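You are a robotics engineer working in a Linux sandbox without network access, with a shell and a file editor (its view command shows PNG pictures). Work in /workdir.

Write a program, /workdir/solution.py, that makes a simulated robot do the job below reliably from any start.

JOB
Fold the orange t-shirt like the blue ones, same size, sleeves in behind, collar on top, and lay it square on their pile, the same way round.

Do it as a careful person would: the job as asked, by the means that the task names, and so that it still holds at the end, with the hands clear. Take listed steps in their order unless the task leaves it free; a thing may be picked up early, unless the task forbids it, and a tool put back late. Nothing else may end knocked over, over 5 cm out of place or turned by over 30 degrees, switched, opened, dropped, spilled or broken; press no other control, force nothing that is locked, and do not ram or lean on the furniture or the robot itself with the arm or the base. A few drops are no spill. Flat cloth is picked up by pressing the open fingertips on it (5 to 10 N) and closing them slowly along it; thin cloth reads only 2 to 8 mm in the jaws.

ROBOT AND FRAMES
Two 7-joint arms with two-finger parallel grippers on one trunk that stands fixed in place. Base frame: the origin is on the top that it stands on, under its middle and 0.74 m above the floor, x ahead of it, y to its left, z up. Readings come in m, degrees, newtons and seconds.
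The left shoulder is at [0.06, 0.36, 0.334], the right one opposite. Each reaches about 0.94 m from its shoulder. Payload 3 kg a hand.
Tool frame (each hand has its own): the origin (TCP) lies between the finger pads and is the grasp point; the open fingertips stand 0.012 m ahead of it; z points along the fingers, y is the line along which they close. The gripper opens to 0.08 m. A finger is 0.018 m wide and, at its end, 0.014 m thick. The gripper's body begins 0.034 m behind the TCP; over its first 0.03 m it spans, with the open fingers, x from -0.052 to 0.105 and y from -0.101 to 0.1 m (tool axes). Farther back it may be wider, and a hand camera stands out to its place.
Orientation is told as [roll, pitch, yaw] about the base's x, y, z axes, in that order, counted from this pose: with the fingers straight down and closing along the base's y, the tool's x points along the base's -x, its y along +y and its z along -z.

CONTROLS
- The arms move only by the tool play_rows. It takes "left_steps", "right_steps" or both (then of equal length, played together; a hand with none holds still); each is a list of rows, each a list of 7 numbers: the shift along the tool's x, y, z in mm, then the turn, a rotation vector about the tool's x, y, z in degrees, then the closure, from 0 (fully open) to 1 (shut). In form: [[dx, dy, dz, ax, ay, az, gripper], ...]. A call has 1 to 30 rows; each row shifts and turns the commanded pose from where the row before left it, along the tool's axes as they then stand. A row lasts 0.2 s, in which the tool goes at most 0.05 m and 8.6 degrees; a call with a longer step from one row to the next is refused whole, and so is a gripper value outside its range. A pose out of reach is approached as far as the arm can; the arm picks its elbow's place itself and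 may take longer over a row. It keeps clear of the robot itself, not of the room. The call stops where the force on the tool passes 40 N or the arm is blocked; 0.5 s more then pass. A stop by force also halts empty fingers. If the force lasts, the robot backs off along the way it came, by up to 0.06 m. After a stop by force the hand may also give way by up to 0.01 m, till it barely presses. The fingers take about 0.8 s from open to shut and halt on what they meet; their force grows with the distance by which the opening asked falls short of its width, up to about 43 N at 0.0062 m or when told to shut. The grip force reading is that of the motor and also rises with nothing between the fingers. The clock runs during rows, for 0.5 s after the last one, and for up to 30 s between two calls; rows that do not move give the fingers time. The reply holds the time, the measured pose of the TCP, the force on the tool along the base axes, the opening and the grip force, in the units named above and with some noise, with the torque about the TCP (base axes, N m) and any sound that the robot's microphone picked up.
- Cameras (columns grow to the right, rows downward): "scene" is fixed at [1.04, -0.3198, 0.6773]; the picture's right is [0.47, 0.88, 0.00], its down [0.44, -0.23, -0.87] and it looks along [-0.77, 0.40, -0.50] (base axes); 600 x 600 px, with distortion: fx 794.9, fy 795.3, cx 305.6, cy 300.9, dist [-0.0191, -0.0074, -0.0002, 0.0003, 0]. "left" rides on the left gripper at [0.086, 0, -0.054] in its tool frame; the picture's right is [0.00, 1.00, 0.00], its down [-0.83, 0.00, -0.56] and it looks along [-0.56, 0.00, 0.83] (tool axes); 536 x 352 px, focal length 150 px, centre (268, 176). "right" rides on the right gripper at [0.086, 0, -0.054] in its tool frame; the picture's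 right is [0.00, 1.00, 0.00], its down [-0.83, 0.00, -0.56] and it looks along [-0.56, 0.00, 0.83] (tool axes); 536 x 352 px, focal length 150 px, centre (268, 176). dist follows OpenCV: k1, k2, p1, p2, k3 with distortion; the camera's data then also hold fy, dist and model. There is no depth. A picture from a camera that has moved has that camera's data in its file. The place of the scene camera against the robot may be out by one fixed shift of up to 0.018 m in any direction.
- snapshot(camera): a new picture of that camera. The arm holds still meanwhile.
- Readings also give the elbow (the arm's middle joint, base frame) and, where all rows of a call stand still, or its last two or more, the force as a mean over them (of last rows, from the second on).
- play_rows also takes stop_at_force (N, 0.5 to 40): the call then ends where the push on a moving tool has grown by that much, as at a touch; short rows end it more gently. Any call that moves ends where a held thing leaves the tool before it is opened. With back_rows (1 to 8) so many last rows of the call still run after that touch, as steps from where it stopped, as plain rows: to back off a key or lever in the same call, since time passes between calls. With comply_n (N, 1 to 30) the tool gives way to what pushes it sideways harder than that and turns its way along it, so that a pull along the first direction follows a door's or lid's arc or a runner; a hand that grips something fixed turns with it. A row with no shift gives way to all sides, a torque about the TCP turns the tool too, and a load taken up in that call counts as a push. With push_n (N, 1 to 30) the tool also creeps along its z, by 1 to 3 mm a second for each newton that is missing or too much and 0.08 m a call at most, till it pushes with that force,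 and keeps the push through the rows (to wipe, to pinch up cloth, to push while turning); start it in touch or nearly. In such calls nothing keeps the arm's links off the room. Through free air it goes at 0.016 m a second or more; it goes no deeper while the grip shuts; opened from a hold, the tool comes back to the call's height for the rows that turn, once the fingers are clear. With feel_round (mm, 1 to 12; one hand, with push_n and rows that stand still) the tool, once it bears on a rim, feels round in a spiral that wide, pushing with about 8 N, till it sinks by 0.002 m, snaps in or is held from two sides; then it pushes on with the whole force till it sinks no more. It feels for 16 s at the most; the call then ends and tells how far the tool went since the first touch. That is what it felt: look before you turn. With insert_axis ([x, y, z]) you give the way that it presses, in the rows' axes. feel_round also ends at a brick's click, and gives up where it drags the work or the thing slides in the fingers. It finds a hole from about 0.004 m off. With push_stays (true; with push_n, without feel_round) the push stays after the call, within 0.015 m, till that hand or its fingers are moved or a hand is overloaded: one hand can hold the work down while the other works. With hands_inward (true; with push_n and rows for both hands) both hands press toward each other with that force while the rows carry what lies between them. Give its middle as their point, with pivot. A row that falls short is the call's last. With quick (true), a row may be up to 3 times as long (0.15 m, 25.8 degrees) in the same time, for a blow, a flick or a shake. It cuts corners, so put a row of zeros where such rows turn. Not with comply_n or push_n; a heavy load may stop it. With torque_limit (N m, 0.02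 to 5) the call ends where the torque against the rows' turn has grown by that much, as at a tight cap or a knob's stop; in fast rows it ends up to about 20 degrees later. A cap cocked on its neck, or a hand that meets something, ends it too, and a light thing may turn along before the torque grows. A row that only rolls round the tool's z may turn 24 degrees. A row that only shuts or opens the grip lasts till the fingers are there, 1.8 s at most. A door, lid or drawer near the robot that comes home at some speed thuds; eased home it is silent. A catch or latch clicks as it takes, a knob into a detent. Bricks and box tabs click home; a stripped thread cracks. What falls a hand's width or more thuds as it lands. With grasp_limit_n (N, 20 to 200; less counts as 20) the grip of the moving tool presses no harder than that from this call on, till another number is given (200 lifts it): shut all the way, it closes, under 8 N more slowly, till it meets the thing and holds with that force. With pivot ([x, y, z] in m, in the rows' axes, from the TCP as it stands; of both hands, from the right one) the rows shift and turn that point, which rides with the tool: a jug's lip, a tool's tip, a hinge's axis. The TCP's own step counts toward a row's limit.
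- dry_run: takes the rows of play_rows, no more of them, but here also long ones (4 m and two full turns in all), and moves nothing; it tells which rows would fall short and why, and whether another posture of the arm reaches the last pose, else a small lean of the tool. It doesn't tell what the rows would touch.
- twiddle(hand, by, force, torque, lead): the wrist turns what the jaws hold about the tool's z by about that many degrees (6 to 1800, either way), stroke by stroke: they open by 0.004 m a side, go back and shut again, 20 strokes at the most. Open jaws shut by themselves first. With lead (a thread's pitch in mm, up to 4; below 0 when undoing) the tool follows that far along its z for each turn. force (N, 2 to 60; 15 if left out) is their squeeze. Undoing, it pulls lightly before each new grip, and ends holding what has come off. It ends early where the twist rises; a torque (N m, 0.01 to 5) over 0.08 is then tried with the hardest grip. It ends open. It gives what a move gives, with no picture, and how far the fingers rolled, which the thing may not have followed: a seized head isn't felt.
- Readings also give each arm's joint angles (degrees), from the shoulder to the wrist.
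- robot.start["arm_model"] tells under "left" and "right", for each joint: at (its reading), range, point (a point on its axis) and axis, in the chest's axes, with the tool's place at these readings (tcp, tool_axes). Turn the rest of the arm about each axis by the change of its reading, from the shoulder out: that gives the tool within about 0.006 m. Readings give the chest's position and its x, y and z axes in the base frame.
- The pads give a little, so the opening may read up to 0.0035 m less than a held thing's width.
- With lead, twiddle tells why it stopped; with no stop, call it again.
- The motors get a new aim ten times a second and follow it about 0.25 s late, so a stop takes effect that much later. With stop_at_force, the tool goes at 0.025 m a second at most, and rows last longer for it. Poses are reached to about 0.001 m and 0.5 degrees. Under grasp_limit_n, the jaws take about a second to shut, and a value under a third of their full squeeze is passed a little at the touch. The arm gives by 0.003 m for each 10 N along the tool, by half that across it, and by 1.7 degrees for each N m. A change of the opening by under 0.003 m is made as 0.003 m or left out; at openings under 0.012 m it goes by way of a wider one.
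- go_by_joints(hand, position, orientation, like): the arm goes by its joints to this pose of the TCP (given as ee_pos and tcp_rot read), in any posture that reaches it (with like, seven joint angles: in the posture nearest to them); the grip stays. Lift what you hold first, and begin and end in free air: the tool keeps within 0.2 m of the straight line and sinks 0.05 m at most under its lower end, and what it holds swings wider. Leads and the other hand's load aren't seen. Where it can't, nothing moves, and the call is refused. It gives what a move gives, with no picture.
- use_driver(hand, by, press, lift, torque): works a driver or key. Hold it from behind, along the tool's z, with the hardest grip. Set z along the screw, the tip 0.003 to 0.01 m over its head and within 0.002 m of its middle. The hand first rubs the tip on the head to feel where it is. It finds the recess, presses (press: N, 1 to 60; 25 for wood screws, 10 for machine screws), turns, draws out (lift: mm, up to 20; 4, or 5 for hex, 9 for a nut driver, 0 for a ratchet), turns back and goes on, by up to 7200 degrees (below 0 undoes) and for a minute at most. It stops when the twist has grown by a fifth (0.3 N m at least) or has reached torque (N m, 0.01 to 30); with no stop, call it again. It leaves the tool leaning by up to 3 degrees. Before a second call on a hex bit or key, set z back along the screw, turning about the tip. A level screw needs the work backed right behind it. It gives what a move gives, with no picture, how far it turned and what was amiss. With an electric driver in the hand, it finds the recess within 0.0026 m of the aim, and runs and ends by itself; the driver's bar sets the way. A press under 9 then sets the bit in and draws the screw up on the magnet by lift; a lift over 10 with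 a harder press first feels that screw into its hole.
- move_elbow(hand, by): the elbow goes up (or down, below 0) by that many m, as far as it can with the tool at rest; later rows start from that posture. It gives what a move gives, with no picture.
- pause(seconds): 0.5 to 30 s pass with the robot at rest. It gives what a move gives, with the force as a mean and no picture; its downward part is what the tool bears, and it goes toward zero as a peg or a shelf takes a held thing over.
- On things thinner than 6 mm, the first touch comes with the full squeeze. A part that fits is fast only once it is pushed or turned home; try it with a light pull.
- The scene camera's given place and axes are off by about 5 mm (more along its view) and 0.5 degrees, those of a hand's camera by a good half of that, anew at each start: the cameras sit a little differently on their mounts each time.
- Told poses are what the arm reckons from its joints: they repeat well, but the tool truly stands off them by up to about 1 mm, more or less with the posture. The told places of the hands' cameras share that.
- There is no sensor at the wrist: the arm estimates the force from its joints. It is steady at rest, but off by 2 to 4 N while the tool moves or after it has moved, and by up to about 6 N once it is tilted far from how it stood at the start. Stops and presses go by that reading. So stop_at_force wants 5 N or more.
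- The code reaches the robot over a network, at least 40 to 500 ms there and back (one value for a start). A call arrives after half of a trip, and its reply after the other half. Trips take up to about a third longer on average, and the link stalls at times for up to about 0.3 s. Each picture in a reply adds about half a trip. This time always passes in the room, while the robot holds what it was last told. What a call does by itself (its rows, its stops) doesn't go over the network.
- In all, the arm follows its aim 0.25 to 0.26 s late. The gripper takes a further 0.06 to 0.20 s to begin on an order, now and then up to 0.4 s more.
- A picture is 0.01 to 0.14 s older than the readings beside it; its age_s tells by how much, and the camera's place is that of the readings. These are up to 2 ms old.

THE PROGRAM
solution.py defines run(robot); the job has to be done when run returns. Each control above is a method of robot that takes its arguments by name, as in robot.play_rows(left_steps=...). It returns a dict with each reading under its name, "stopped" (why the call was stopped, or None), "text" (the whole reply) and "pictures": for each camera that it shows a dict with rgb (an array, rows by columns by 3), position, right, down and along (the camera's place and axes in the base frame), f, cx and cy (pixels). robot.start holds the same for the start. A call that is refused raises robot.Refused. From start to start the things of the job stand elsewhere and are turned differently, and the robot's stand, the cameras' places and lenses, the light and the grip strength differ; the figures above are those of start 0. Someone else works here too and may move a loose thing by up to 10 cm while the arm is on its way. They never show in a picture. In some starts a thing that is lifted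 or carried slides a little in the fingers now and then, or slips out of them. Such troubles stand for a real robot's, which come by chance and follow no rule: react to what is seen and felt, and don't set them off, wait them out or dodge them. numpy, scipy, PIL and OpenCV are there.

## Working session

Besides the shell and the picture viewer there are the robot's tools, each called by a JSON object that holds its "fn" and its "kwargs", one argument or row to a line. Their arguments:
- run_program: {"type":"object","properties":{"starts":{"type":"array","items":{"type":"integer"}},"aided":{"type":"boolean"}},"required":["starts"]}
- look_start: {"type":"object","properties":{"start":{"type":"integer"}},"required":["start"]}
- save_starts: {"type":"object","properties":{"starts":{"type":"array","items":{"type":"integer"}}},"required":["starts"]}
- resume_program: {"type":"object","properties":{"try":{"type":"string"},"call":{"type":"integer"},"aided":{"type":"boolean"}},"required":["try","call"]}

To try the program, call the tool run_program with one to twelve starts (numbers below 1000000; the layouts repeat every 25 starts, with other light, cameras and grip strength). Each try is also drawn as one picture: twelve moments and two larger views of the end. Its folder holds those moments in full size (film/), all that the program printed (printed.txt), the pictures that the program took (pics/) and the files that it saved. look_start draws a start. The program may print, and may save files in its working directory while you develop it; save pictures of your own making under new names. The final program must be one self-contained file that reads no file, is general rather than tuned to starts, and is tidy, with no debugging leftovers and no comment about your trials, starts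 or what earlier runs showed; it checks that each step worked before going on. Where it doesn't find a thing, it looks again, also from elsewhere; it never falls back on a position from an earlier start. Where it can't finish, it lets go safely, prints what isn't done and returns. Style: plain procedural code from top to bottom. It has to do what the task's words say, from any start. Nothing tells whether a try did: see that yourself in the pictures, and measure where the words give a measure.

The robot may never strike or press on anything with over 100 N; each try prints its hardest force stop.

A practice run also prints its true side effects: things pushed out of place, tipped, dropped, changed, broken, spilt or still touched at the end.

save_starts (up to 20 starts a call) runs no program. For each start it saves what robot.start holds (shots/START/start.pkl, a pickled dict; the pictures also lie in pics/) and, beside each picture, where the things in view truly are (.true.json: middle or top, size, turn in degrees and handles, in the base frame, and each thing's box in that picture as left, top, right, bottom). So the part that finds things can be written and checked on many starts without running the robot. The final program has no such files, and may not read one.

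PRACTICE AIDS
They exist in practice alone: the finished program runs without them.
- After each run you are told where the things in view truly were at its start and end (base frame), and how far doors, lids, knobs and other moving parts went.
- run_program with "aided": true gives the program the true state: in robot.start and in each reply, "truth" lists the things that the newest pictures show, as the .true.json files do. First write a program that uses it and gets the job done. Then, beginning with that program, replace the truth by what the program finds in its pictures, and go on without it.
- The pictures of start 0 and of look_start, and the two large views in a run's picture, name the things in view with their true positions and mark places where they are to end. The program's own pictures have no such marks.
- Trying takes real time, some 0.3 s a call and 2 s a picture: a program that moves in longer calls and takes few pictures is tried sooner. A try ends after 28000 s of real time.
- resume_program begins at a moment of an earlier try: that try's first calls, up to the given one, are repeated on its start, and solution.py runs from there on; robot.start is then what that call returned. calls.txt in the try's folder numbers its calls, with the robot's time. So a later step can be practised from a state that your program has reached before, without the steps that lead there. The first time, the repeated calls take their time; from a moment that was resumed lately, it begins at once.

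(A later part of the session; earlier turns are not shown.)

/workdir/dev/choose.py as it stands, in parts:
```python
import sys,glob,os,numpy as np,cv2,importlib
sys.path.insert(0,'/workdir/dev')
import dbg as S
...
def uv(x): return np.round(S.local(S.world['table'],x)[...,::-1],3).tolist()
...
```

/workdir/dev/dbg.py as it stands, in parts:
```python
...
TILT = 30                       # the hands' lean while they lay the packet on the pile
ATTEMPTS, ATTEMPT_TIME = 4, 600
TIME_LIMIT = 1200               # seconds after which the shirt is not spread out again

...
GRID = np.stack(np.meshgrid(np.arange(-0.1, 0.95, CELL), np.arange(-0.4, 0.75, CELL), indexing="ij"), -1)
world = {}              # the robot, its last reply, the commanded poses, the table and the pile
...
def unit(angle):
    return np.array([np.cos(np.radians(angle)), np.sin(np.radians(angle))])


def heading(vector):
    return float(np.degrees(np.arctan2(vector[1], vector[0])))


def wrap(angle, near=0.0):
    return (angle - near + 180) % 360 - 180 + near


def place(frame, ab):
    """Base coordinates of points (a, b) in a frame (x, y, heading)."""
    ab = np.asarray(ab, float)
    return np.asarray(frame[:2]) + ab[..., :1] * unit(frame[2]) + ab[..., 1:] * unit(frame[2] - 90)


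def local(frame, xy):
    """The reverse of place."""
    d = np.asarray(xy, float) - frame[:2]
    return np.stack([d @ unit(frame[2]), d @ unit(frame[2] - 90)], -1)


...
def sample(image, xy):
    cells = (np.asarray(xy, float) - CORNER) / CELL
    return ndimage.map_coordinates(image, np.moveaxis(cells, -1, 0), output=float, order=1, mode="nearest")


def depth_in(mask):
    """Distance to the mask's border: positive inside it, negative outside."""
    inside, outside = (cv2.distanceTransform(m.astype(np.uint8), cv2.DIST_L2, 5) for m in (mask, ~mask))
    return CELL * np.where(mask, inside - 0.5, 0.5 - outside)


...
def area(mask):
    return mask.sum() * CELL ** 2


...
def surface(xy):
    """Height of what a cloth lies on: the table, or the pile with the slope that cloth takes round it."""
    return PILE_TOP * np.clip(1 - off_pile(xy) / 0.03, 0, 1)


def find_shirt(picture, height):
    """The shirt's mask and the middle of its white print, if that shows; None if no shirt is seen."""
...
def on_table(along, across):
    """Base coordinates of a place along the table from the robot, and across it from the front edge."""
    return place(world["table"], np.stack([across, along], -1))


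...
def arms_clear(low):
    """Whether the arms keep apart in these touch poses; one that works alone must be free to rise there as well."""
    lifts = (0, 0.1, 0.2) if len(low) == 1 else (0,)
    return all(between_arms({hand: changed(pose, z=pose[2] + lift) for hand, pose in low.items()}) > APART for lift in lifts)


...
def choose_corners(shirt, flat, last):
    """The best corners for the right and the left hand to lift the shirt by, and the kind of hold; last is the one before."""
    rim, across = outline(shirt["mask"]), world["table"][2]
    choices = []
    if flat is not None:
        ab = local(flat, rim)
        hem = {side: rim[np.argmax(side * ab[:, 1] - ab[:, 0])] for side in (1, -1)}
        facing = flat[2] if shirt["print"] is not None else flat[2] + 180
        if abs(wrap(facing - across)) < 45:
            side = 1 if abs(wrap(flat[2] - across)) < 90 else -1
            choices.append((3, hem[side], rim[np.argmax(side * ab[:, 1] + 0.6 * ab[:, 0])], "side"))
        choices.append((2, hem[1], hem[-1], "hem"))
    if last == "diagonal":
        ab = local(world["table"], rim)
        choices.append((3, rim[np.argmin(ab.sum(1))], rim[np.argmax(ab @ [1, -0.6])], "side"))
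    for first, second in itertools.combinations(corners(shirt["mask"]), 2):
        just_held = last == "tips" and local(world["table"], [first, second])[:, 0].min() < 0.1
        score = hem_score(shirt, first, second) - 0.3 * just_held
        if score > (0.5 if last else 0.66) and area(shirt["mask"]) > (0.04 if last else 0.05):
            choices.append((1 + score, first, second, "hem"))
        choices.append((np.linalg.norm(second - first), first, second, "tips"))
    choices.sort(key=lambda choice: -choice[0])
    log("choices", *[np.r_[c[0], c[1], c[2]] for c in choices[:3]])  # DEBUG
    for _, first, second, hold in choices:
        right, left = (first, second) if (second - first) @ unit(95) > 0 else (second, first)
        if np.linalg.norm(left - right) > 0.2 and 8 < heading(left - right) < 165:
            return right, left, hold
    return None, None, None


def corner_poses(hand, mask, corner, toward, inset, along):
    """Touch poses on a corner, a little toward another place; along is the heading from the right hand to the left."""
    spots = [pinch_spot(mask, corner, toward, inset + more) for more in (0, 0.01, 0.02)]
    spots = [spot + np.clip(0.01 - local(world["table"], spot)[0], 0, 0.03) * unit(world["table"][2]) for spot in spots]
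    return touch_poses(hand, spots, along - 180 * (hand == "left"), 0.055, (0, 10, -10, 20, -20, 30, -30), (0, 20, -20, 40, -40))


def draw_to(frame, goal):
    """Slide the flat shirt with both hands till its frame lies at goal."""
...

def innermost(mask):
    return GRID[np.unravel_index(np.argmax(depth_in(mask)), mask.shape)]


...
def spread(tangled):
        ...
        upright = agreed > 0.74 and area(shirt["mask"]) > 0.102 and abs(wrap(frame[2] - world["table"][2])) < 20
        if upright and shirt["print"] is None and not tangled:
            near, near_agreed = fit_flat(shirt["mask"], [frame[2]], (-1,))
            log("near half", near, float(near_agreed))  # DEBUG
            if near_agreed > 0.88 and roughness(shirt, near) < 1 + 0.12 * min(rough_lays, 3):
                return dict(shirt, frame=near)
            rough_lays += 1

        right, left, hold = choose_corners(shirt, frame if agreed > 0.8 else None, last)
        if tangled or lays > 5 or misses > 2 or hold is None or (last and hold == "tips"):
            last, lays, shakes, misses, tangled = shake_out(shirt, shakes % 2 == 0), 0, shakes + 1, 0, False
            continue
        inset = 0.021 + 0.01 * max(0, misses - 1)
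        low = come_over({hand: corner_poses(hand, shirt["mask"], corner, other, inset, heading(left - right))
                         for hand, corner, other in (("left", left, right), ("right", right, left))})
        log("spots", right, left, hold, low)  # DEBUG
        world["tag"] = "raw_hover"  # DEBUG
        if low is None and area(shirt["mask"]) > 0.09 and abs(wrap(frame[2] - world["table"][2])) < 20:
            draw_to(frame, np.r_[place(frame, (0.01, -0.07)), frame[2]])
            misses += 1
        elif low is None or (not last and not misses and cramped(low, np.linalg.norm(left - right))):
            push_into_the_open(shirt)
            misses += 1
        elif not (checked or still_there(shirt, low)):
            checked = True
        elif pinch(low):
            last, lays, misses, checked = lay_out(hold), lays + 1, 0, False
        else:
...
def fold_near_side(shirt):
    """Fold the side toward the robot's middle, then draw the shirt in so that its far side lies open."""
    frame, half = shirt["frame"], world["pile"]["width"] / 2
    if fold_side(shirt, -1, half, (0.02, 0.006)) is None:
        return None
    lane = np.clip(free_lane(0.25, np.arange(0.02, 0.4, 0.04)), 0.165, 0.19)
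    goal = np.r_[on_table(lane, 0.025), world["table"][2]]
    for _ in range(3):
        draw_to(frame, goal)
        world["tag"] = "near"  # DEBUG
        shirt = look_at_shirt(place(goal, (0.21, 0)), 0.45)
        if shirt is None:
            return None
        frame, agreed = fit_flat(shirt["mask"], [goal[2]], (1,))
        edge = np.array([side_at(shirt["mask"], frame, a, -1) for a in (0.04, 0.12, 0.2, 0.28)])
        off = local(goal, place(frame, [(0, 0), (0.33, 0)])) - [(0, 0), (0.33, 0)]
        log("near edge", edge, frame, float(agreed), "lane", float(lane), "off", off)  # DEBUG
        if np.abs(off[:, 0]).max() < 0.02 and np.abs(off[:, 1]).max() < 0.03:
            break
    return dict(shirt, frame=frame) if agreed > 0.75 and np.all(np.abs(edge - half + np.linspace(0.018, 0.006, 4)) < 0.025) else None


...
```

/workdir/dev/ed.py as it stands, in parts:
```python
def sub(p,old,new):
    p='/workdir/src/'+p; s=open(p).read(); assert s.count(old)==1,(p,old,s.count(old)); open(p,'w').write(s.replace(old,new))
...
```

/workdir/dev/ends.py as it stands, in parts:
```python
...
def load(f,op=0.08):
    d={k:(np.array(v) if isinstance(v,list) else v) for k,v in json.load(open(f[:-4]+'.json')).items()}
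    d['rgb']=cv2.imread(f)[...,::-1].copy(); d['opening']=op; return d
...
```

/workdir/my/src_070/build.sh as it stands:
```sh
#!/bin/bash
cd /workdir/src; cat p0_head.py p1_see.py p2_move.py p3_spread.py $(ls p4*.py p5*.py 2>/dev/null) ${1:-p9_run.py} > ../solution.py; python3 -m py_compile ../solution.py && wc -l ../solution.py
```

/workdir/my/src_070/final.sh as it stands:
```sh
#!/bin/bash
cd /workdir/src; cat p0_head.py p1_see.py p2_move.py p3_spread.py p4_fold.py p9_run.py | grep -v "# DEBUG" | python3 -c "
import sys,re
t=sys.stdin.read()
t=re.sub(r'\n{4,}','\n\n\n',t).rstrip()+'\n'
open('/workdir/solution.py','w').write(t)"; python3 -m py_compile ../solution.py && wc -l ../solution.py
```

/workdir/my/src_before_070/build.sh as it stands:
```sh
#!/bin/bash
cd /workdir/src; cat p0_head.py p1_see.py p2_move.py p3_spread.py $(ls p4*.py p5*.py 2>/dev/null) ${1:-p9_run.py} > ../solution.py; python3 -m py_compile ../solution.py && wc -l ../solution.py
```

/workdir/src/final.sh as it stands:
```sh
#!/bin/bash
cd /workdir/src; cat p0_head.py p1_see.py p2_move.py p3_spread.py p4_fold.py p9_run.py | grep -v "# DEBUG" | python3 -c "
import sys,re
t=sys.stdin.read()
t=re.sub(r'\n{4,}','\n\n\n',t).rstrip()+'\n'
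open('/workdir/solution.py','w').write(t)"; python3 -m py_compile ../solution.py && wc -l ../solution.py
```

View /workdir/my/a.png

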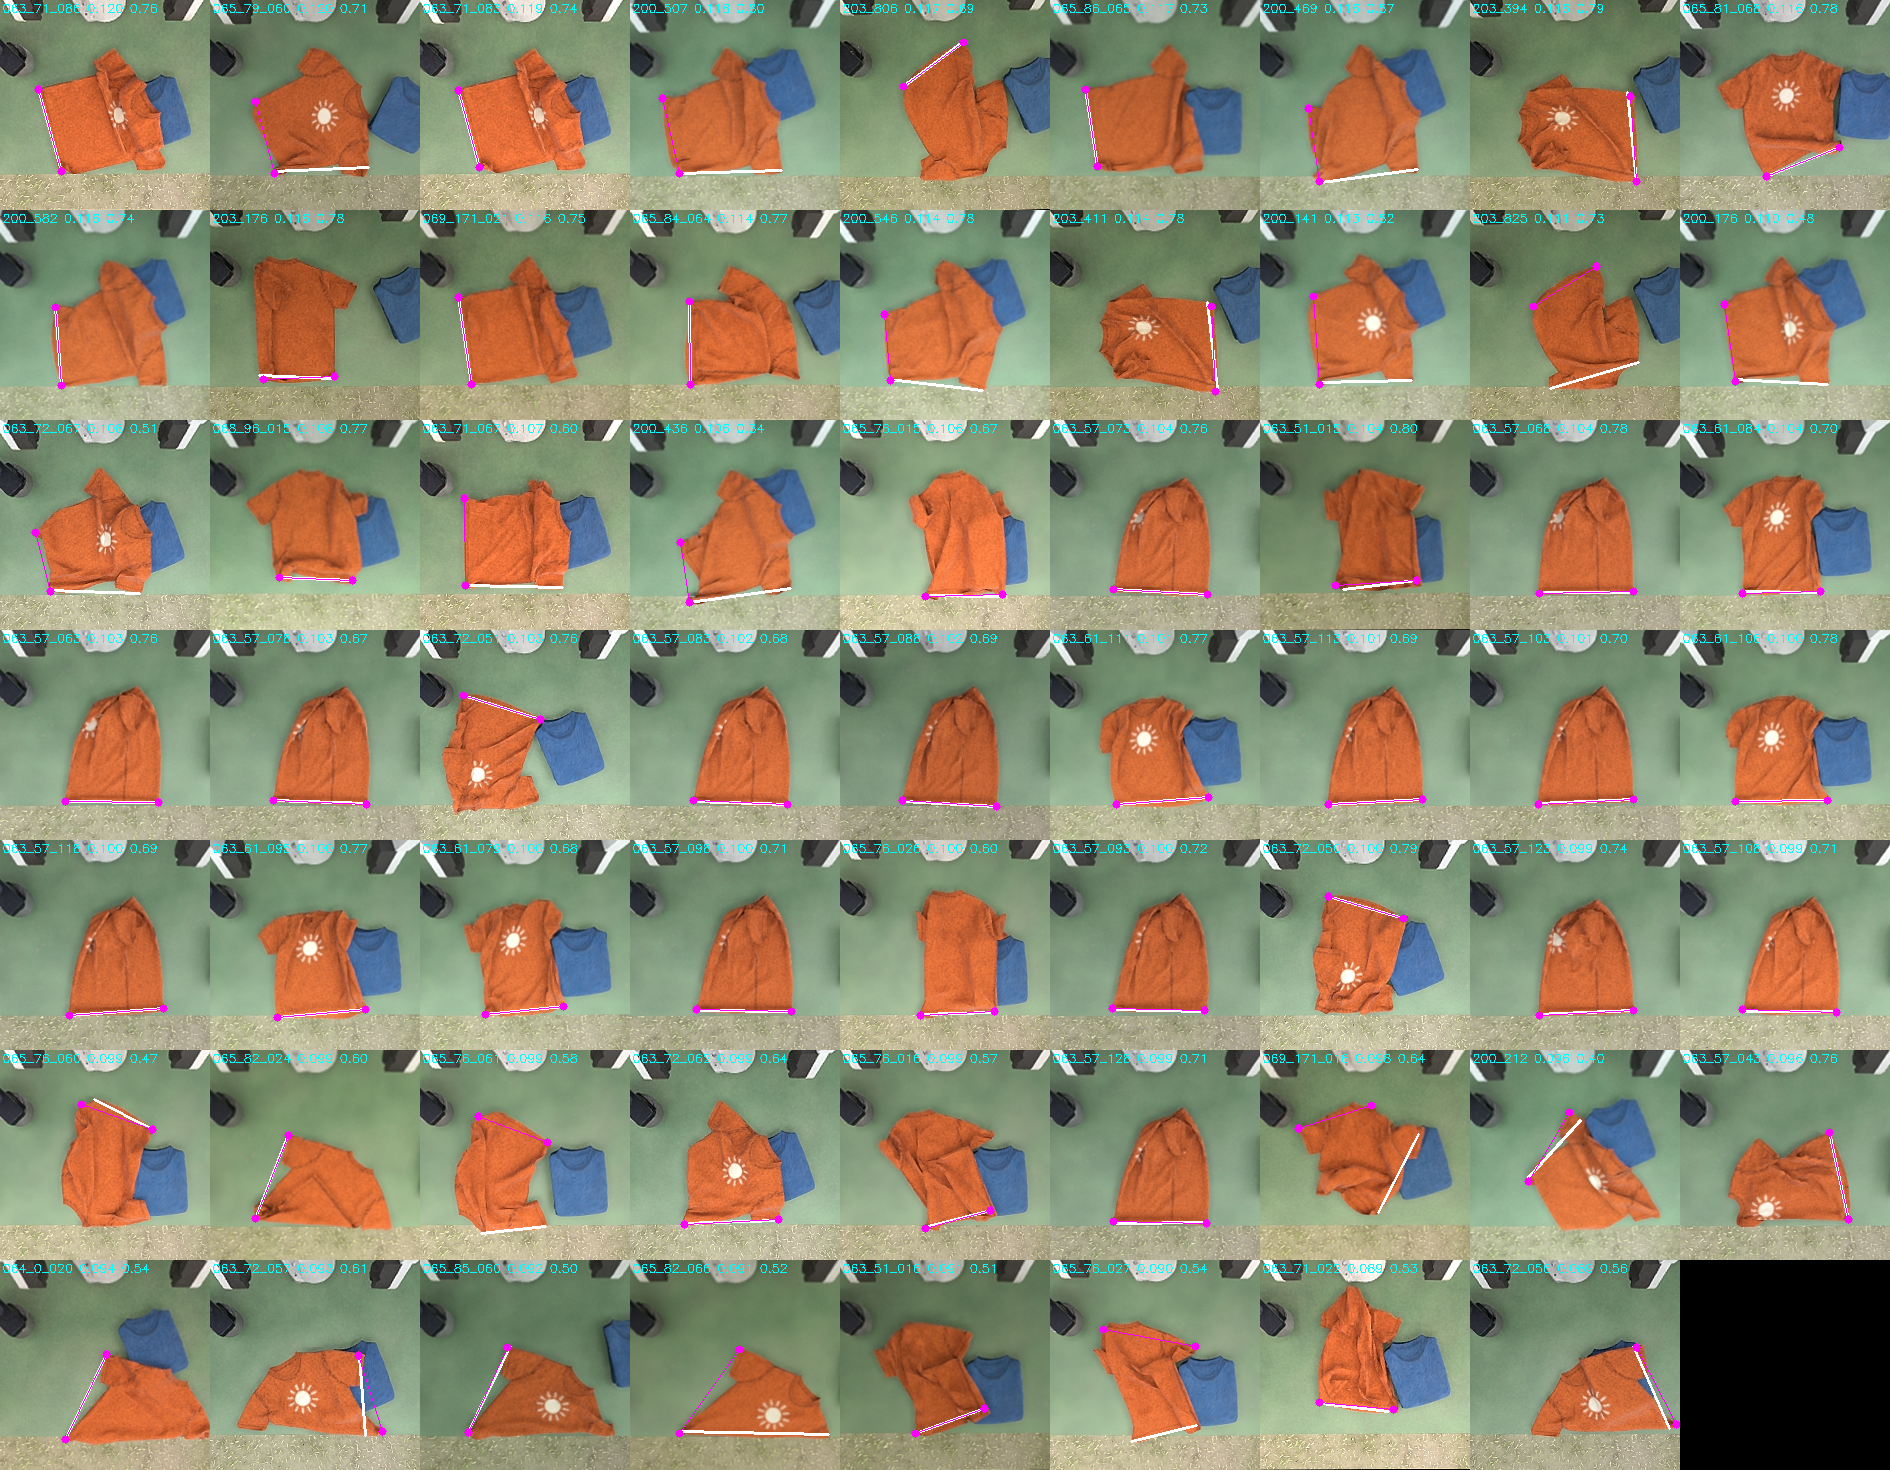

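```bash
cd /workdir; cat > /tmp/e.py <<'EOF'
import sys; sys.path.insert(0,'/workdir/dev')
from ed import sub
sub('p3_spread.py','''        right, left, hold = choose_corners(shirt, frame if agreed > 0.8 else None, last)
        if tangled or lays > 5 or misses''','''        right, left, hold = choose_corners(shirt, frame if agreed > 0.8 or area(shirt["mask"]) > 0.1 else None, last)
        if tangled or lays > (8 if agreed > 0.8 else 5) or misses''')
sub('p3_spread.py','''        if low is None and area(shirt["mask"]) > 0.09 and abs(wrap(frame[2] - world["table"][2])) < 20:
            draw_to(frame, np.r_[place(frame, (0.01, -0.07)), frame[2]])
''','''        if low is None and area(shirt["mask"]) > 0.09:
            draw_from_pile(shirt, frame)
''')
sub('p3_spread.py','''def innermost(mask):''','''def draw_from_pile(shirt, frame):
    """Slide the open shirt along the table, away from the pile, whichever way round it lies."""
    across, along = local(world["table"], GRID[shirt["mask"]].mean(0))
    if abs(wrap(frame[2] - world["table"][2])) > 20:
        frame = np.r_[on_table(along, max(-0.04, across - 0.165)), world["table"][2]]
    draw_to(frame, np.r_[place(frame, (0.01, np.clip(0.17 - along, -0.07, 0.07))), frame[2]])


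def innermost(mask):''')
sub('p4_fold.py','''    return dict(shirt, frame=frame) if agreed > 0.75 and np.all(np.abs(edge - half + np.linspace(0.018, 0.006, 4)) < 0.025) else None
''','''    in_place = np.all(edge < half + 0.021) and np.all(edge > half - np.linspace(0.043, 0.031, 4))
    return dict(shirt, frame=frame) if agreed > 0.75 and in_place else None
''')
sub('p0_head.py','''ATTEMPTS, ATTEMPT_TIME = 4, 600
TIME_LIMIT = 1200 ''','''ATTEMPTS, ATTEMPT_TIME = 4, 400
TIME_LIMIT = 920  ''')
EOF
python3 /tmp/e.py; src/build.sh; cp solution.py dev/dbg.py; src/final.sh; python3 dev/undef.py
cat > /tmp/h.py <<'EOF'
import sys; sys.path.insert(0,'/workdir/dev')
from choose import *
import pickle
S.log=lambda *a:None
def reach(sh,r,l,shift=0):
    m=np.roll(sh['mask'],np.round(shift/S.CELL).astype(int),(0,1)) if np.ndim(shift) else sh['mask']
    r,l=r+shift,l+shift
    o={hand:S.corner_poses(hand,m,c,ot,0.021,S.heading(l-r)) for hand,c,ot in (('left',l,r),('right',r,l))}
    S.world['left']=S.world['right']=np.zeros(7)
    return {k[0]:len(v) for k,v in o.items()}, any(S.arms_clear({'left':a,'right':b}) for a in o['left'][::2] for b in o['right'][::3])
got={}
def fake(options):
    pairs=[dict(zip(options,p)) for p in S.itertools.product(*options.values())]
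    got['n']={k[0]:len(v) for k,v in options.items()}
    return next(filter(S.arms_clear,pairs),None)
def slide(low,stages,t):
    got['shift']=stages[0]['right'][:2]-low['right'][:2]; got['on']=[float(S.sample(S.depth_in(got['mask']),[p[:2]])[0].round(3)) for p in low.values()]
S.come_over,S.slide=fake,slide
for name,p,w,fr,ag,ar in pickle.load(open('/workdir/my/open_states.pkl','rb')):
    if ar<0.1 or (name.startswith('063_57') and name[-3:]!='063'): continue
    if abs(S.wrap(fr[2]-135))<20 and ag>0.8: continue
    S.world.clear(); S.world.update(w); sh=S.find_shirt(p,S.surface(S.GRID)+0.004)
    r,l,h=S.choose_corners(sh,fr,'hem'); n,ok=reach(sh,r,l); extra=''
    if not ok:
        got.clear(); got['mask']=sh['mask']; S.draw_from_pile(sh,fr)
        extra=(got['n'],got.get('on'),'shift' in got and (np.round(got['shift']@S.unit(45),3),reach(sh,r,l,got['shift'])))
    print(name,'%.3f %.2f %4.0f'%(ar,ag,S.wrap(fr[2]-135)),'P' if sh['print'] is not None else '-',h,uv(r),uv(l),n,ok,extra)
EOF
python3 /tmp/h.py
```

```text
1325 ../solution.py
1249 ../solution.py
undefined run {'refusal'}
unused top set()
200_141 0.113 0.52  -82 P hem [0.136, 0.008] [0.122, 0.311] {'l': 87, 'r': 84} True 
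200_176 0.110 0.48  -87 P hem [0.122, 0.02] [0.091, 0.285] {'l': 90, 'r': 75} True 
200_256 0.121 0.88  -80 - hem [0.114, 0.02] [0.081, 0.258] {'l': 90, 'r': 65} True 
200_436 0.106 0.34  -66 - hem [0.138, -0.02] [0.108, 0.187] {'l': 90, 'r': 90} True 
200_469 0.116 0.57  -69 - hem [0.136, -0.017] [0.102, 0.237] {'l': 90, 'r': 82} True 
200_507 0.118 0.80  -80 - hem [0.104, 0.013] [0.05, 0.27] {'l': 90, 'r': 28} True 
200_546 0.114 0.78  -86 - hem [0.107, 0.022] [0.089, 0.25] {'l': 90, 'r': 61} True 
200_582 0.116 0.74  -81 - hem [0.143, 0.004] [0.128, 0.273] {'l': 90, 'r': 86} True 
203_176 0.116 0.78    2 - hem [0.118, 0.024] [0.361, 0.031] {'l': 90, 'r': 87} True 
203_359 0.124 0.97   85 P hem [0.464, -0.023] [0.48, 0.271] {'l': 0, 'r': 90} False ({'l': 12, 'r': 10}, [0.066, 0.057], (np.float64(-0.07), ({'l': 51, 'r': 90}, True)))
203_376 0.121 0.87   85 P hem [0.489, -0.023] [0.484, 0.275] {'l': 0, 'r': 90} False ({'l': 12, 'r': 10}, [0.059, 0.046], (np.float64(-0.07), ({'l': 48, 'r': 90}, True)))
203_394 0.116 0.79   85 P hem [0.503, -0.021] [0.489, 0.271] {'l': 0, 'r': 88} False ({'l': 12, 'r': 10}, [0.056, 0.042], (np.float64(-0.07), ({'l': 49, 'r': 90}, True)))
203_411 0.114 0.78   85 P hem [0.502, -0.022] [0.49, 0.27] {'l': 0, 'r': 87} False ({'l': 12, 'r': 10}, [0.055, 0.04], (np.float64(-0.07), ({'l': 49, 'r': 90}, True)))
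203_577 0.120 0.93   88 P hem [0.468, -0.007] [0.478, 0.291] {'l': 0, 'r': 90} False ({'l': 10, 'r': 10}, [0.056, 0.056], (np.float64(-0.07), ({'l': 47, 'r': 90}, True)))
203_595 0.118 0.90   89 P hem [0.487, -0.006] [0.48, 0.291] {'l': 0, 'r': 88} False ({'l': 10, 'r': 10}, [0.051, 0.05], (np.float64(-0.07), ({'l': 46, 'r': 90}, True)))
203_613 0.117 0.87   90 P hem [0.499, -0.005] [0.483, 0.291] {'l': 0, 'r': 88} False ({'l': 10, 'r': 10}, [0.049, 0.049], (np.float64(-0.07), ({'l': 43, 'r': 90}, True)))
203_630 0.116 0.87   89 P hem [0.501, -0.006] [0.483, 0.291] {'l': 0, 'r': 86} False ({'l': 10, 'r': 10}, [0.049, 0.048], (np.float64(-0.07), ({'l': 43, 'r': 90}, True)))
203_806 0.117 0.69 -148 - side [0.51, 0.175] [0.363, 0.456] {'l': 0, 'r': 0} False ({'l': 6, 'r': 10}, [0.101, 0.062], (np.float64(-0.07), ({'l': 0, 'r': 48}, False)))
203_825 0.111 0.73 -149 - hem [0.155, 0.274] [0.374, 0.41] {'l': 0, 'r': 90} False ({'l': 8, 'r': 10}, [0.098, 0.069], (np.float64(-0.07), ({'l': 0, 'r': 90}, False)))
207_434 0.132 0.99  -82 - hem [0.154, -0.004] [0.113, 0.294] {'l': 88, 'r': 87} True 
207_519 0.125 1.00  -83 P hem [0.17, 0.012] [0.132, 0.319] {'l': 74, 'r': 90} True 
063_51_015 0.104 0.80    8 - hem [0.198, 0.029] [0.475, 0.048] {'l': 0, 'r': 90} False ({'l': 1, 'r': 4}, [0.072, 0.071], (np.float64(-0.071), ({'l': 0, 'r': 88}, False)))
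063_51_021 0.116 0.89  -85 P hem [0.137, 0.005] [0.11, 0.292] {'l': 90, 'r': 80} True 
063_57_063 0.103 0.76   -3 P side [0.482, 0.011] [0.454, 0.358] {'l': 50, 'r': 90} True 
063_61_079 0.100 0.68    8 P side [0.426, 0.027] [0.422, 0.351] {'l': 0, 'r': 9} False ({'l': 12, 'r': 10}, [0.094, 0.062], (np.float64(-0.071), ({'l': 3, 'r': 36}, True)))
063_61_084 0.104 0.70    3 P side [0.413, 0.012] [0.413, 0.378] {'l': 0, 'r': 31} False ({'l': 9, 'r': 10}, [0.095, 0.064], (np.float64(-0.07), ({'l': 2, 'r': 52}, True)))
063_61_095 0.100 0.77    4 P side [0.466, 0.015] [0.433, 0.323] {'l': 0, 'r': 22} False ({'l': 12, 'r': 10}, [0.097, 0.056], (np.float64(-0.071), ({'l': 0, 'r': 26}, False)))
063_61_106 0.100 0.78    2 P side [0.439, 0.014] [0.416, 0.315] {'l': 0, 'r': 27} False ({'l': 10, 'r': 10}, [0.094, 0.059], (np.float64(-0.07), ({'l': 6, 'r': 28}, True)))
063_61_111 0.101 0.77    5 P side [0.476, 0.025] [0.417, 0.319] {'l': 0, 'r': 12} False ({'l': 12, 'r': 10}, [0.102, 0.056], (np.float64(-0.071), ({'l': 8, 'r': 19}, True)))
063_71_067 0.107 0.60  -87 - hem [0.096, 0.029] [0.093, 0.328] {'l': 82, 'r': 36} True 
063_71_072 0.112 0.84  -87 - hem [0.113, 0.017] [0.1, 0.316] {'l': 85, 'r': 66} True 
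063_71_083 0.119 0.74  -76 P hem [0.146, 0.024] [0.072, 0.287] {'l': 90, 'r': 81} True 
063_71_086 0.120 0.76  -77 P hem [0.151, 0.01] [0.072, 0.29] {'l': 90, 'r': 79} True 
063_72_051 0.103 0.76  167 P hem [0.091, 0.377] [0.354, 0.295] {'l': 0, 'r': 90} False ({'l': 14, 'r': 10}, [0.08, 0.08], (np.float64(-0.008), ({'l': 0, 'r': 90}, False)))
063_72_067 0.108 0.51  -74 P hem [0.113, 0.012] [0.062, 0.213] {'l': 90, 'r': 59} True 
063_72_072 0.117 0.89  -76 P hem [0.133, 0.009] [0.065, 0.258] {'l': 90, 'r': 73} True 
064_0_025 0.120 0.88 -156 P hem [0.116, 0.315] [0.372, 0.432] {'l': 0, 'r': 90} False ({'l': 5, 'r': 10}, [0.108, 0.079], (np.float64(-0.07), ({'l': 0, 'r': 86}, False)))
064_1_025 0.101 0.82 -137 - hem [0.197, 0.229] [0.396, 0.403] {'l': 3, 'r': 90} True 
064_7_025 0.123 0.87 -159 P hem [0.151, 0.333] [0.395, 0.412] {'l': 0, 'r': 90} False ({'l': 8, 'r': 10}, [0.107, 0.079], (np.float64(-0.07), ({'l': 0, 'r': 90}, False)))
065_76_015 0.106 0.67    6 - hem [0.233, -0.001] [0.498, 0.006] {'l': 0, 'r': 85} False ({'l': 4, 'r': 6}, [0.086, 0.061], (np.float64(-0.071), ({'l': 0, 'r': 90}, False)))
065_76_021 0.126 0.80  -67 P hem [0.136, 0.004] [0.041, 0.223] {'l': 90, 'r': 68} True 
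065_76_032 0.128 0.83  -65 P hem [0.144, 0.006] [0.041, 0.211] {'l': 90, 'r': 74} True 
065_77_062 0.133 0.93  -74 P hem [0.143, 0.012] [0.066, 0.285] {'l': 90, 'r': 81} True 
065_79_060 0.120 0.71  -69 P hem [0.161, 0.009] [0.095, 0.254] {'l': 90, 'r': 90} True 
065_79_065 0.123 0.84  -79 P hem [0.127, 0.023] [0.112, 0.282] {'l': 90, 'r': 80} True 
065_80_060 0.134 0.89  -78 - hem [0.15, -0.016] [0.091, 0.272] {'l': 90, 'r': 86} True 
065_81_063 0.126 0.82  -73 - hem [0.133, -0.003] [0.064, 0.259] {'l': 90, 'r': 82} True 
065_81_068 0.116 0.78   18 P side [0.481, 0.091] [0.454, 0.382] {'l': 0, 'r': 6} False ({'l': 8, 'r': 10}, [0.103, 0.057], (np.float64(-0.07), ({'l': 5, 'r': 63}, True)))
065_82_029 0.120 0.86  -70 P hem [0.218, -0.016] [0.141, 0.255] {'l': 90, 'r': 90} True 
065_82_071 0.127 0.89  -81 - hem [0.182, -0.006] [0.141, 0.255] {'l': 90, 'r': 90} True 
065_83_073 0.123 0.84  -81 P hem [0.124, 0.018] [0.076, 0.323] {'l': 89, 'r': 70} True 
065_84_064 0.114 0.77  -85 - hem [0.148, 0.002] [0.146, 0.285] {'l': 87, 'r': 85} True 
065_85_065 0.140 0.97  -75 - hem [0.141, 0.001] [0.057, 0.289] {'l': 90, 'r': 74} True 
065_85_075 0.145 1.00  -83 P hem [0.116, 0.012] [0.075, 0.316] {'l': 90, 'r': 67} True 
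065_86_065 0.117 0.73  -82 - hem [0.102, 0.032] [0.062, 0.295] {'l': 90, 'r': 30} True 
065_86_075 0.116 0.83  -76 P hem [0.185, -0.006] [0.102, 0.289] {'l': 90, 'r': 90} True 
068_91_025 0.110 0.98   82 - hem [0.447, 0.02] [0.492, 0.286] {'l': 4, 'r': 67} True 
068_96_015 0.108 0.77    2 - hem [0.177, 0.055] [0.43, 0.046] {'l': 17, 'r': 90} True 
069_171_021 0.116 0.75  -82 - hem [0.116, 0.006] [0.074, 0.303] {'l': 90, 'r': 60} True 
```

```bash
cd /workdir; cat > /tmp/e.py <<'EOF'
import sys; sys.path.insert(0,'/workdir/dev')
from ed import sub
sub('p3_spread.py','''        hem = {side: rim[np.argmax(side * ab[:, 1] - ab[:, 0])] for side in (1, -1)}
        facing = flat[2] if shirt["print"] is not None else flat[2] + 180
        if abs(wrap(facing - across)) < 45:
            side = 1 if abs(wrap(flat[2] - across)) < 90 else -1
            choices.append((3, hem[side], rim[np.argmax(side * ab[:, 1] + 0.6 * ab[:, 0])], "side"))
        choices.append((2, hem[1], hem[-1], "hem"))
''','''        hem, sleeve = ({side: rim[np.argmax(side * ab[:, 1] + up * ab[:, 0])] for side in (1, -1)} for up in (-1, 0.6))
        turned = abs(wrap(flat[2] - across))
        print_up = turned < 45 and shirt["print"] is not None
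        hem_out_of_reach = turned > 120 and local(world["table"], [hem[1], hem[-1]])[:, 0].max() > 0.36
        if print_up or hem_out_of_reach:
            choices.append((3, hem[1], sleeve[1], "side"))
        choices.append((2, hem[1], hem[-1], "hem"))
''')
EOF
python3 /tmp/e.py; src/build.sh; cp solution.py dev/dbg.py; src/final.sh; sed -i "s/    if ar<0.1 or .*/    if (ar<0.1 and ag<0.8) or abs(S.wrap(fr[2]-135))<100: continue/" /tmp/h.py; python3 /tmp/h.py
```

```text
1326 ../solution.py
1250 ../solution.py
203_806 0.117 0.69 -148 - side [0.209, -0.007] [0.157, 0.309] {'l': 77, 'r': 90} True 
203_825 0.111 0.73 -149 - side [0.208, -0.005] [0.155, 0.274] {'l': 90, 'r': 90} True 
063_72_051 0.103 0.76  167 P side [0.052, -0.009] [0.091, 0.377] {'l': 65, 'r': 7} True 
064_0_025 0.120 0.88 -156 P side [0.16, -0.009] [0.116, 0.315] {'l': 82, 'r': 90} True 
064_1_025 0.101 0.82 -137 - hem [0.197, 0.229] [0.396, 0.403] {'l': 3, 'r': 90} True 
064_7_025 0.123 0.87 -159 P side [0.181, -0.005] [0.151, 0.333] {'l': 61, 'r': 90} True 
```

```bash
cd /workdir; sed -i 's/^TIME_LIMIT = 920 /TIME_LIMIT = 950 /' src/p0_head.py; src/final.sh; python3 dev/undef.py; diff my/solution_070.py solution.py; cp solution.py my/solution_071.py
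```

```text
1250 ../solution.py
undefined run {'refusal'}
unused top set()
20,21c20,21
< ATTEMPTS, ATTEMPT_TIME = 4, 600
< TIME_LIMIT = 1200               # seconds after which the shirt is not spread out again
---
> ATTEMPTS, ATTEMPT_TIME = 4, 400
> TIME_LIMIT = 950                # seconds after which the shirt is not spread out again
740,744c740,745
<         hem = {side: rim[np.argmax(side * ab[:, 1] - ab[:, 0])] for side in (1, -1)}
<         facing = flat[2] if shirt["print"] is not None else flat[2] + 180
<         if abs(wrap(facing - across)) < 45:
<             side = 1 if abs(wrap(flat[2] - across)) < 90 else -1
<             choices.append((3, hem[side], rim[np.argmax(side * ab[:, 1] + 0.6 * ab[:, 0])], "side"))
---
>         hem, sleeve = ({side: rim[np.argmax(side * ab[:, 1] + up * ab[:, 0])] for side in (1, -1)} for up in (-1, 0.6))
>         turned = abs(wrap(flat[2] - across))
>         print_up = turned < 45 and shirt["print"] is not None
>         hem_out_of_reach = turned > 120 and local(world["table"], [hem[1], hem[-1]])[:, 0].max() > 0.36
>         if print_up or hem_out_of_reach:
>             choices.append((3, hem[1], sleeve[1], "side"))
783a785,792
> def draw_from_pile(shirt, frame):
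>     """Slide the open shirt along the table, away from the pile, whichever way round it lies."""
>     across, along = local(world["table"], GRID[shirt["mask"]].mean(0))
>     if abs(wrap(frame[2] - world["table"][2])) > 20:
>         frame = np.r_[on_table(along, max(-0.04, across - 0.165)), world["table"][2]]
>     draw_to(frame, np.r_[place(frame, (0.01, np.clip(0.17 - along, -0.07, 0.07))), frame[2]])
> 
> 
929,930c938,939
<         right, left, hold = choose_corners(shirt, frame if agreed > 0.8 else None, last)
<         if tangled or lays > 5 or misses > 2 or hold is None or (last and hold == "tips"):
---
>         right, left, hold = choose_corners(shirt, frame if agreed > 0.8 or area(shirt["mask"]) > 0.1 else None, last)
>         if tangled or lays > (8 if agreed > 0.8 else 5) or misses > 2 or hold is None or (last and hold == "tips"):
936,937c945,946
<         if low is None and area(shirt["mask"]) > 0.09 and abs(wrap(frame[2] - world["table"][2])) < 20:
<             draw_to(frame, np.r_[place(frame, (0.01, -0.07)), frame[2]])
---
>         if low is None and area(shirt["mask"]) > 0.09:
>             draw_from_pile(shirt, frame)
1065c1074,1075
<     return dict(shirt, frame=frame) if agreed > 0.75 and np.all(np.abs(edge - half + np.linspace(0.018, 0.006, 4)) < 0.025) else None
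---
>     in_place = np.all(edge < half + 0.021) and np.all(edge > half - np.linspace(0.043, 0.031, 4))
>     return dict(shirt, frame=frame) if agreed > 0.75 and in_place else None
```

{"fn": "run_program", "kwargs": {
  "starts": [212,213,214,215,216,217,218,219,220,221,222,223]
}}

```text
start 212: the program ran to its end; ended at 421 s after 263 calls; force stops 0; side effects: none; picture: runs/071_start212/film.png
truly, at the start (base frame, m): orange t-shirt middle [0.221, 0.063, 0.026], its own corners (two of the hem, then the upper outer ends) [[0.211, 0.078, 0.001], [0.205, 0.012, 0.001], [0.202, -0.03, 0.005], [0.21, 0.161, 0.001]], the middle of its top edge [0.155, -0.031, 0.001], 24% lying open; folded blue t-shirt middle [0.464, 0.347, 0.031], turned 20.0 degrees; folded blue t-shirt middle [0.465, 0.355, 0.01], turned 17.0 degrees
truly, at the end (base frame, m): orange t-shirt middle [0.464, 0.324, 0.06], its own corners (two of the hem, then the upper outer ends) [[0.405, 0.404, 0.05], [0.478, 0.399, 0.044], [0.474, 0.386, 0.065], [0.415, 0.335, 0.063]], the middle of its top edge [0.412, 0.429, 0.043], 25% lying open; folded blue t-shirt middle [0.464, 0.347, 0.031], turned 20.0 degrees; folded blue t-shirt middle [0.465, 0.355, 0.01], turned 17.0 degrees
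The shirt lies folded on the pile.

start 213: the program ran to its end; ended at 478 s after 250 calls; force stops 0; side effects: none; picture: runs/071_start213/film.png
truly, at the start (base frame, m): orange t-shirt middle [0.424, 0.089, 0.026], its own corners (two of the hem, then the upper outer ends) [[0.419, 0.107, 0.001], [0.391, 0.047, 0.001], [0.373, 0.008, 0.005], [0.448, 0.184, 0.001]], the middle of its top edge [0.329, 0.024, 0.001], 24% lying open; folded blue t-shirt middle [0.619, 0.354, 0.031], turned 40.0 degrees; folded blue t-shirt middle [0.622, 0.37, 0.01], turned 37.0 degrees
truly, at the end (base frame, m): orange t-shirt middle [0.631, 0.336, 0.057], its own corners (two of the hem, then the upper outer ends) [[0.538, 0.354, 0.043], [0.625, 0.41, 0.056], [0.64, 0.382, 0.056], [0.625, 0.355, 0.054]], the middle of its top edge [0.56, 0.442, 0.043], 28% lying open; folded blue t-shirt middle [0.619, 0.354, 0.031], turned 40.0 degrees; folded blue t-shirt middle [0.622, 0.37, 0.01], turned 37.0 degrees
The shirt lies folded on the pile.

start 214: the program ran to its end; ended at 383 s after 211 calls; force stops 0; side effects: none; picture: runs/071_start214/film.png
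truly, at the start (base frame, m): orange t-shirt middle [0.375, 0.05, 0.026], its own corners (two of the hem, then the upper outer ends) [[0.369, 0.068, 0.001], [0.346, 0.005, 0.001], [0.332, -0.034, 0.005], [0.389, 0.148, 0.001]], the middle of its top edge [0.287, -0.023, 0.001], 24% lying open; folded blue t-shirt middle [0.59, 0.297, 0.031], turned 45.0 degrees; folded blue t-shirt middle [0.589, 0.311, 0.01], turned 43.0 degrees
truly, at the end (base frame, m): orange t-shirt middle [0.608, 0.283, 0.06], its own corners (two of the hem, then the upper outer ends) [[0.519, 0.313, 0.051], [0.594, 0.37, 0.057], [0.56, 0.304, 0.056], [0.598, 0.299, 0.046]], the middle of its top edge [0.557, 0.388, 0.043], 27% lying open; folded blue t-shirt middle [0.59, 0.297, 0.031], turned 45.0 degrees; folded blue t-shirt middle [0.589, 0.311, 0.01], turned 43.0 degrees
The shirt lies folded on the pile.

start 215: the program ran to its end; ended at 962 s after 589 calls; force stops 0; side effects: none; picture: runs/071_start215/film.png
truly, at the start (base frame, m): orange t-shirt middle [0.331, 0.115, 0.026], its own corners (two of the hem, then the upper outer ends) [[0.323, 0.132, 0.001], [0.309, 0.067, 0.001], [0.301, 0.025, 0.005], [0.332, 0.214, 0.001]], the middle of its top edge [0.255, 0.03, 0.001], 24% lying open; folded blue t-shirt middle [0.529, 0.412, 0.031], turned 72.0 degrees; folded blue t-shirt middle [0.524, 0.425, 0.01], turned 69.0 degrees
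truly, at the end (base frame, m): orange t-shirt middle [0.33, 0.084, 0.008], its own corners (two of the hem, then the upper outer ends) [[0.538, 0.044, 0.022], [0.405, -0.13, 0.002], [0.137, 0.096, 0.025], [0.326, 0.261, 0.017]], the middle of its top edge [0.192, 0.202, 0.009], 71% lying open; folded blue t-shirt middle [0.529, 0.412, 0.031], turned 72.0 degrees; folded blue t-shirt middle [0.524, 0.425, 0.01], turned 69.0 degrees
Shaking the shirt out to begin again: it does not lie neatly on the pile.
Not done: the orange shirt could not be spread out.

start 216: the program ran to its end; ended at 345 s after 210 calls; force stops 0; side effects: none; picture: runs/071_start216/film.png
truly, at the start (base frame, m): orange t-shirt middle [0.363, 0.163, 0.026], its own corners (two of the hem, then the upper outer ends) [[0.353, 0.179, 0.001], [0.345, 0.113, 0.001], [0.341, 0.071, 0.005], [0.356, 0.261, 0.001]], the middle of its top edge [0.293, 0.071, 0.001], 24% lying open; folded blue t-shirt middle [0.578, 0.286, 0.031], turned 81.0 degrees; folded blue t-shirt middle [0.572, 0.297, 0.01], turned 78.0 degrees
truly, at the end (base frame, m): orange t-shirt middle [0.594, 0.278, 0.058], its own corners (two of the hem, then the upper outer ends) [[0.511, 0.25, 0.043], [0.54, 0.346, 0.043], [0.529, 0.273, 0.054], [0.582, 0.289, 0.047]], the middle of its top edge [0.472, 0.29, 0.043], 28% lying open; folded blue t-shirt middle [0.578, 0.286, 0.031], turned 81.0 degrees; folded blue t-shirt middle [0.572, 0.297, 0.01], turned 78.0 degrees
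The shirt lies folded on the pile.

start 217: the program ran to its end; ended at 363 s after 207 calls; force stops 0; side effects: none; picture: runs/071_start217/film.png
truly, at the start (base frame, m): orange t-shirt middle [0.31, 0.085, 0.026], its own corners (two of the hem, then the upper outer ends) [[0.305, 0.104, 0.001], [0.279, 0.042, 0.001], [0.264, 0.003, 0.005], [0.329, 0.182, 0.001]], the middle of its top edge [0.219, 0.016, 0.001], 24% lying open; folded blue t-shirt middle [0.537, 0.408, 0.031], turned 16.0 degrees; folded blue t-shirt middle [0.54, 0.415, 0.01], turned 13.0 degrees
truly, at the end (base frame, m): orange t-shirt middle [0.535, 0.392, 0.058], its own corners (two of the hem, then the upper outer ends) [[0.504, 0.471, 0.047], [0.598, 0.492, 0.049], [0.504, 0.391, 0.062], [0.55, 0.43, 0.05]], the middle of its top edge [0.506, 0.505, 0.048], 27% lying open; folded blue t-shirt middle [0.537, 0.408, 0.031], turned 16.0 degrees; folded blue t-shirt middle [0.54, 0.415, 0.01], turned 13.0 degrees
The shirt lies folded on the pile.

start 218: the program ran to its end; ended at 494 s after 255 calls; force stops 0; side effects: none; picture: runs/071_start218/film.png
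truly, at the start (base frame, m): orange t-shirt middle [0.204, 0.0, 0.026], its own corners (two of the hem, then the upper outer ends) [[0.197, 0.017, 0.001], [0.178, -0.047, 0.001], [0.167, -0.087, 0.005], [0.212, 0.098, 0.001]], the middle of its top edge [0.121, -0.079, 0.001], 24% lying open; folded blue t-shirt middle [0.472, 0.183, 0.031], turned 42.0 degrees; folded blue t-shirt middle [0.473, 0.199, 0.01], turned 39.0 degrees
truly, at the end (base frame, m): orange t-shirt middle [0.491, 0.169, 0.058], its own corners (two of the hem, then the upper outer ends) [[0.445, 0.225, 0.052], [0.476, 0.253, 0.044], [0.511, 0.223, 0.065], [0.439, 0.183, 0.068]], the middle of its top edge [0.42, 0.272, 0.043], 26% lying open; folded blue t-shirt middle [0.473, 0.183, 0.031], turned 42.0 degrees; folded blue t-shirt middle [0.473, 0.198, 0.01], turned 39.0 degrees
The shirt lies folded on the pile.

start 219: the program ran to its end; ended at 397 s after 228 calls; force stops 0; side effects: none; picture: runs/071_start219/film.png
truly, at the start (base frame, m): orange t-shirt middle [0.315, 0.08, 0.026], its own corners (two of the hem, then the upper outer ends) [[0.314, 0.099, 0.001], [0.275, 0.045, 0.001], [0.251, 0.011, 0.005], [0.356, 0.17, 0.001]], the middle of its top edge [0.21, 0.034, 0.001], 24% lying open; folded blue t-shirt middle [0.542, 0.285, 0.031], turned 49.0 degrees; folded blue t-shirt middle [0.536, 0.298, 0.01], turned 46.0 degrees
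truly, at the end (base frame, m): orange t-shirt middle [0.558, 0.276, 0.06], its own corners (two of the hem, then the upper outer ends) [[0.487, 0.318, 0.051], [0.541, 0.328, 0.044], [0.549, 0.35, 0.057], [0.535, 0.298, 0.061]], the middle of its top edge [0.455, 0.352, 0.043], 27% lying open; folded blue t-shirt middle [0.542, 0.285, 0.031], turned 49.0 degrees; folded blue t-shirt middle [0.536, 0.298, 0.01], turned 46.0 degrees
The shirt lies folded on the pile.

start 220: the program ran to its end; ended at 328 s after 205 calls; force stops 0; side effects: none; picture: runs/071_start220/film.png
truly, at the start (base frame, m): orange t-shirt middle [0.304, -0.027, 0.026], its own corners (two of the hem, then the upper outer ends) [[0.303, -0.008, 0.001], [0.262, -0.061, 0.001], [0.237, -0.095, 0.005], [0.347, 0.062, 0.001]], the middle of its top edge [0.197, -0.07, 0.001], 24% lying open; folded blue t-shirt middle [0.515, 0.321, 0.031], turned 52.0 degrees; folded blue t-shirt middle [0.507, 0.333, 0.01], turned 49.0 degrees
truly, at the end (base frame, m): orange t-shirt middle [0.527, 0.311, 0.058], its own corners (two of the hem, then the upper outer ends) [[0.466, 0.36, 0.044], [0.541, 0.402, 0.046], [0.498, 0.31, 0.064], [0.525, 0.367, 0.051]], the middle of its top edge [0.422, 0.377, 0.043], 28% lying open; folded blue t-shirt middle [0.515, 0.321, 0.031], turned 52.0 degrees; folded blue t-shirt middle [0.507, 0.333, 0.01], turned 49.0 degrees
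The shirt lies folded on the pile.

start 221: the program ran to its end; ended at 776 s after 513 calls; force stops 0; side effects: none; picture: runs/071_start221/film.png
truly, at the start (base frame, m): orange t-shirt middle [0.247, 0.047, 0.026], its own corners (two of the hem, then the upper outer ends) [[0.233, 0.059, 0.001], [0.244, -0.007, 0.001], [0.252, -0.048, 0.005], [0.211, 0.139, 0.001]], the middle of its top edge [0.207, -0.061, 0.001], 24% lying open; folded blue t-shirt middle [0.45, 0.21, 0.031], turned 61.0 degrees; folded blue t-shirt middle [0.44, 0.218, 0.01], turned 59.0 degrees
truly, at the end (base frame, m): orange t-shirt middle [0.252, 0.055, 0.011], its own corners (two of the hem, then the upper outer ends) [[0.409, -0.052, 0.006], [0.387, -0.108, 0.007], [0.145, 0.065, 0.057], [0.212, 0.163, 0.009]], the middle of its top edge [0.113, 0.174, 0.002], 46% lying open; folded blue t-shirt middle [0.45, 0.209, 0.031], turned 61.0 degrees; folded blue t-shirt middle [0.44, 0.218, 0.01], turned 59.0 degrees
Not done: it is not folded in half.

start 222: the program ran to its end; ended at 371 s after 232 calls; force stops 0; side effects: none; picture: runs/071_start222/film.png
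truly, at the start (base frame, m): orange t-shirt middle [0.275, -0.012, 0.026], its own corners (two of the hem, then the upper outer ends) [[0.264, 0.004, 0.001], [0.257, -0.062, 0.001], [0.254, -0.104, 0.005], [0.265, 0.087, 0.001]], the middle of its top edge [0.207, -0.105, 0.001], 24% lying open; folded blue t-shirt middle [0.449, 0.184, 0.031], turned 65.0 degrees; folded blue t-shirt middle [0.44, 0.194, 0.01], turned 62.0 degrees
truly, at the end (base frame, m): orange t-shirt middle [0.463, 0.173, 0.058], its own corners (two of the hem, then the upper outer ends) [[0.352, 0.144, 0.043], [0.433, 0.267, 0.051], [0.447, 0.145, 0.068], [0.458, 0.217, 0.056]], the middle of its top edge [0.35, 0.235, 0.043], 29% lying open; folded blue t-shirt middle [0.449, 0.184, 0.031], turned 65.0 degrees; folded blue t-shirt middle [0.44, 0.194, 0.01], turned 62.0 degrees
The shirt lies folded on the pile.

start 223: the program ran to its end; ended at 362 s after 220 calls; force stops 0; side effects: none; picture: runs/071_start223/film.png
truly, at the start (base frame, m): orange t-shirt middle [0.278, 0.087, 0.026], its own corners (two of the hem, then the upper outer ends) [[0.273, 0.106, 0.001], [0.245, 0.045, 0.001], [0.228, 0.006, 0.005], [0.301, 0.183, 0.001]], the middle of its top edge [0.184, 0.021, 0.001], 24% lying open; folded blue t-shirt middle [0.525, 0.366, 0.031], turned 49.0 degrees; folded blue t-shirt middle [0.519, 0.38, 0.01], turned 46.0 degrees
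truly, at the end (base frame, m): orange t-shirt middle [0.537, 0.358, 0.057], its own corners (two of the hem, then the upper outer ends) [[0.438, 0.349, 0.044], [0.488, 0.456, 0.047], [0.476, 0.367, 0.062], [0.533, 0.39, 0.055]], the middle of its top edge [0.456, 0.452, 0.043], 28% lying open; folded blue t-shirt middle [0.525, 0.366, 0.031], turned 49.0 degrees; folded blue t-shirt middle [0.519, 0.38, 0.01], turned 46.0 degrees
The shirt lies folded on the pile.
```

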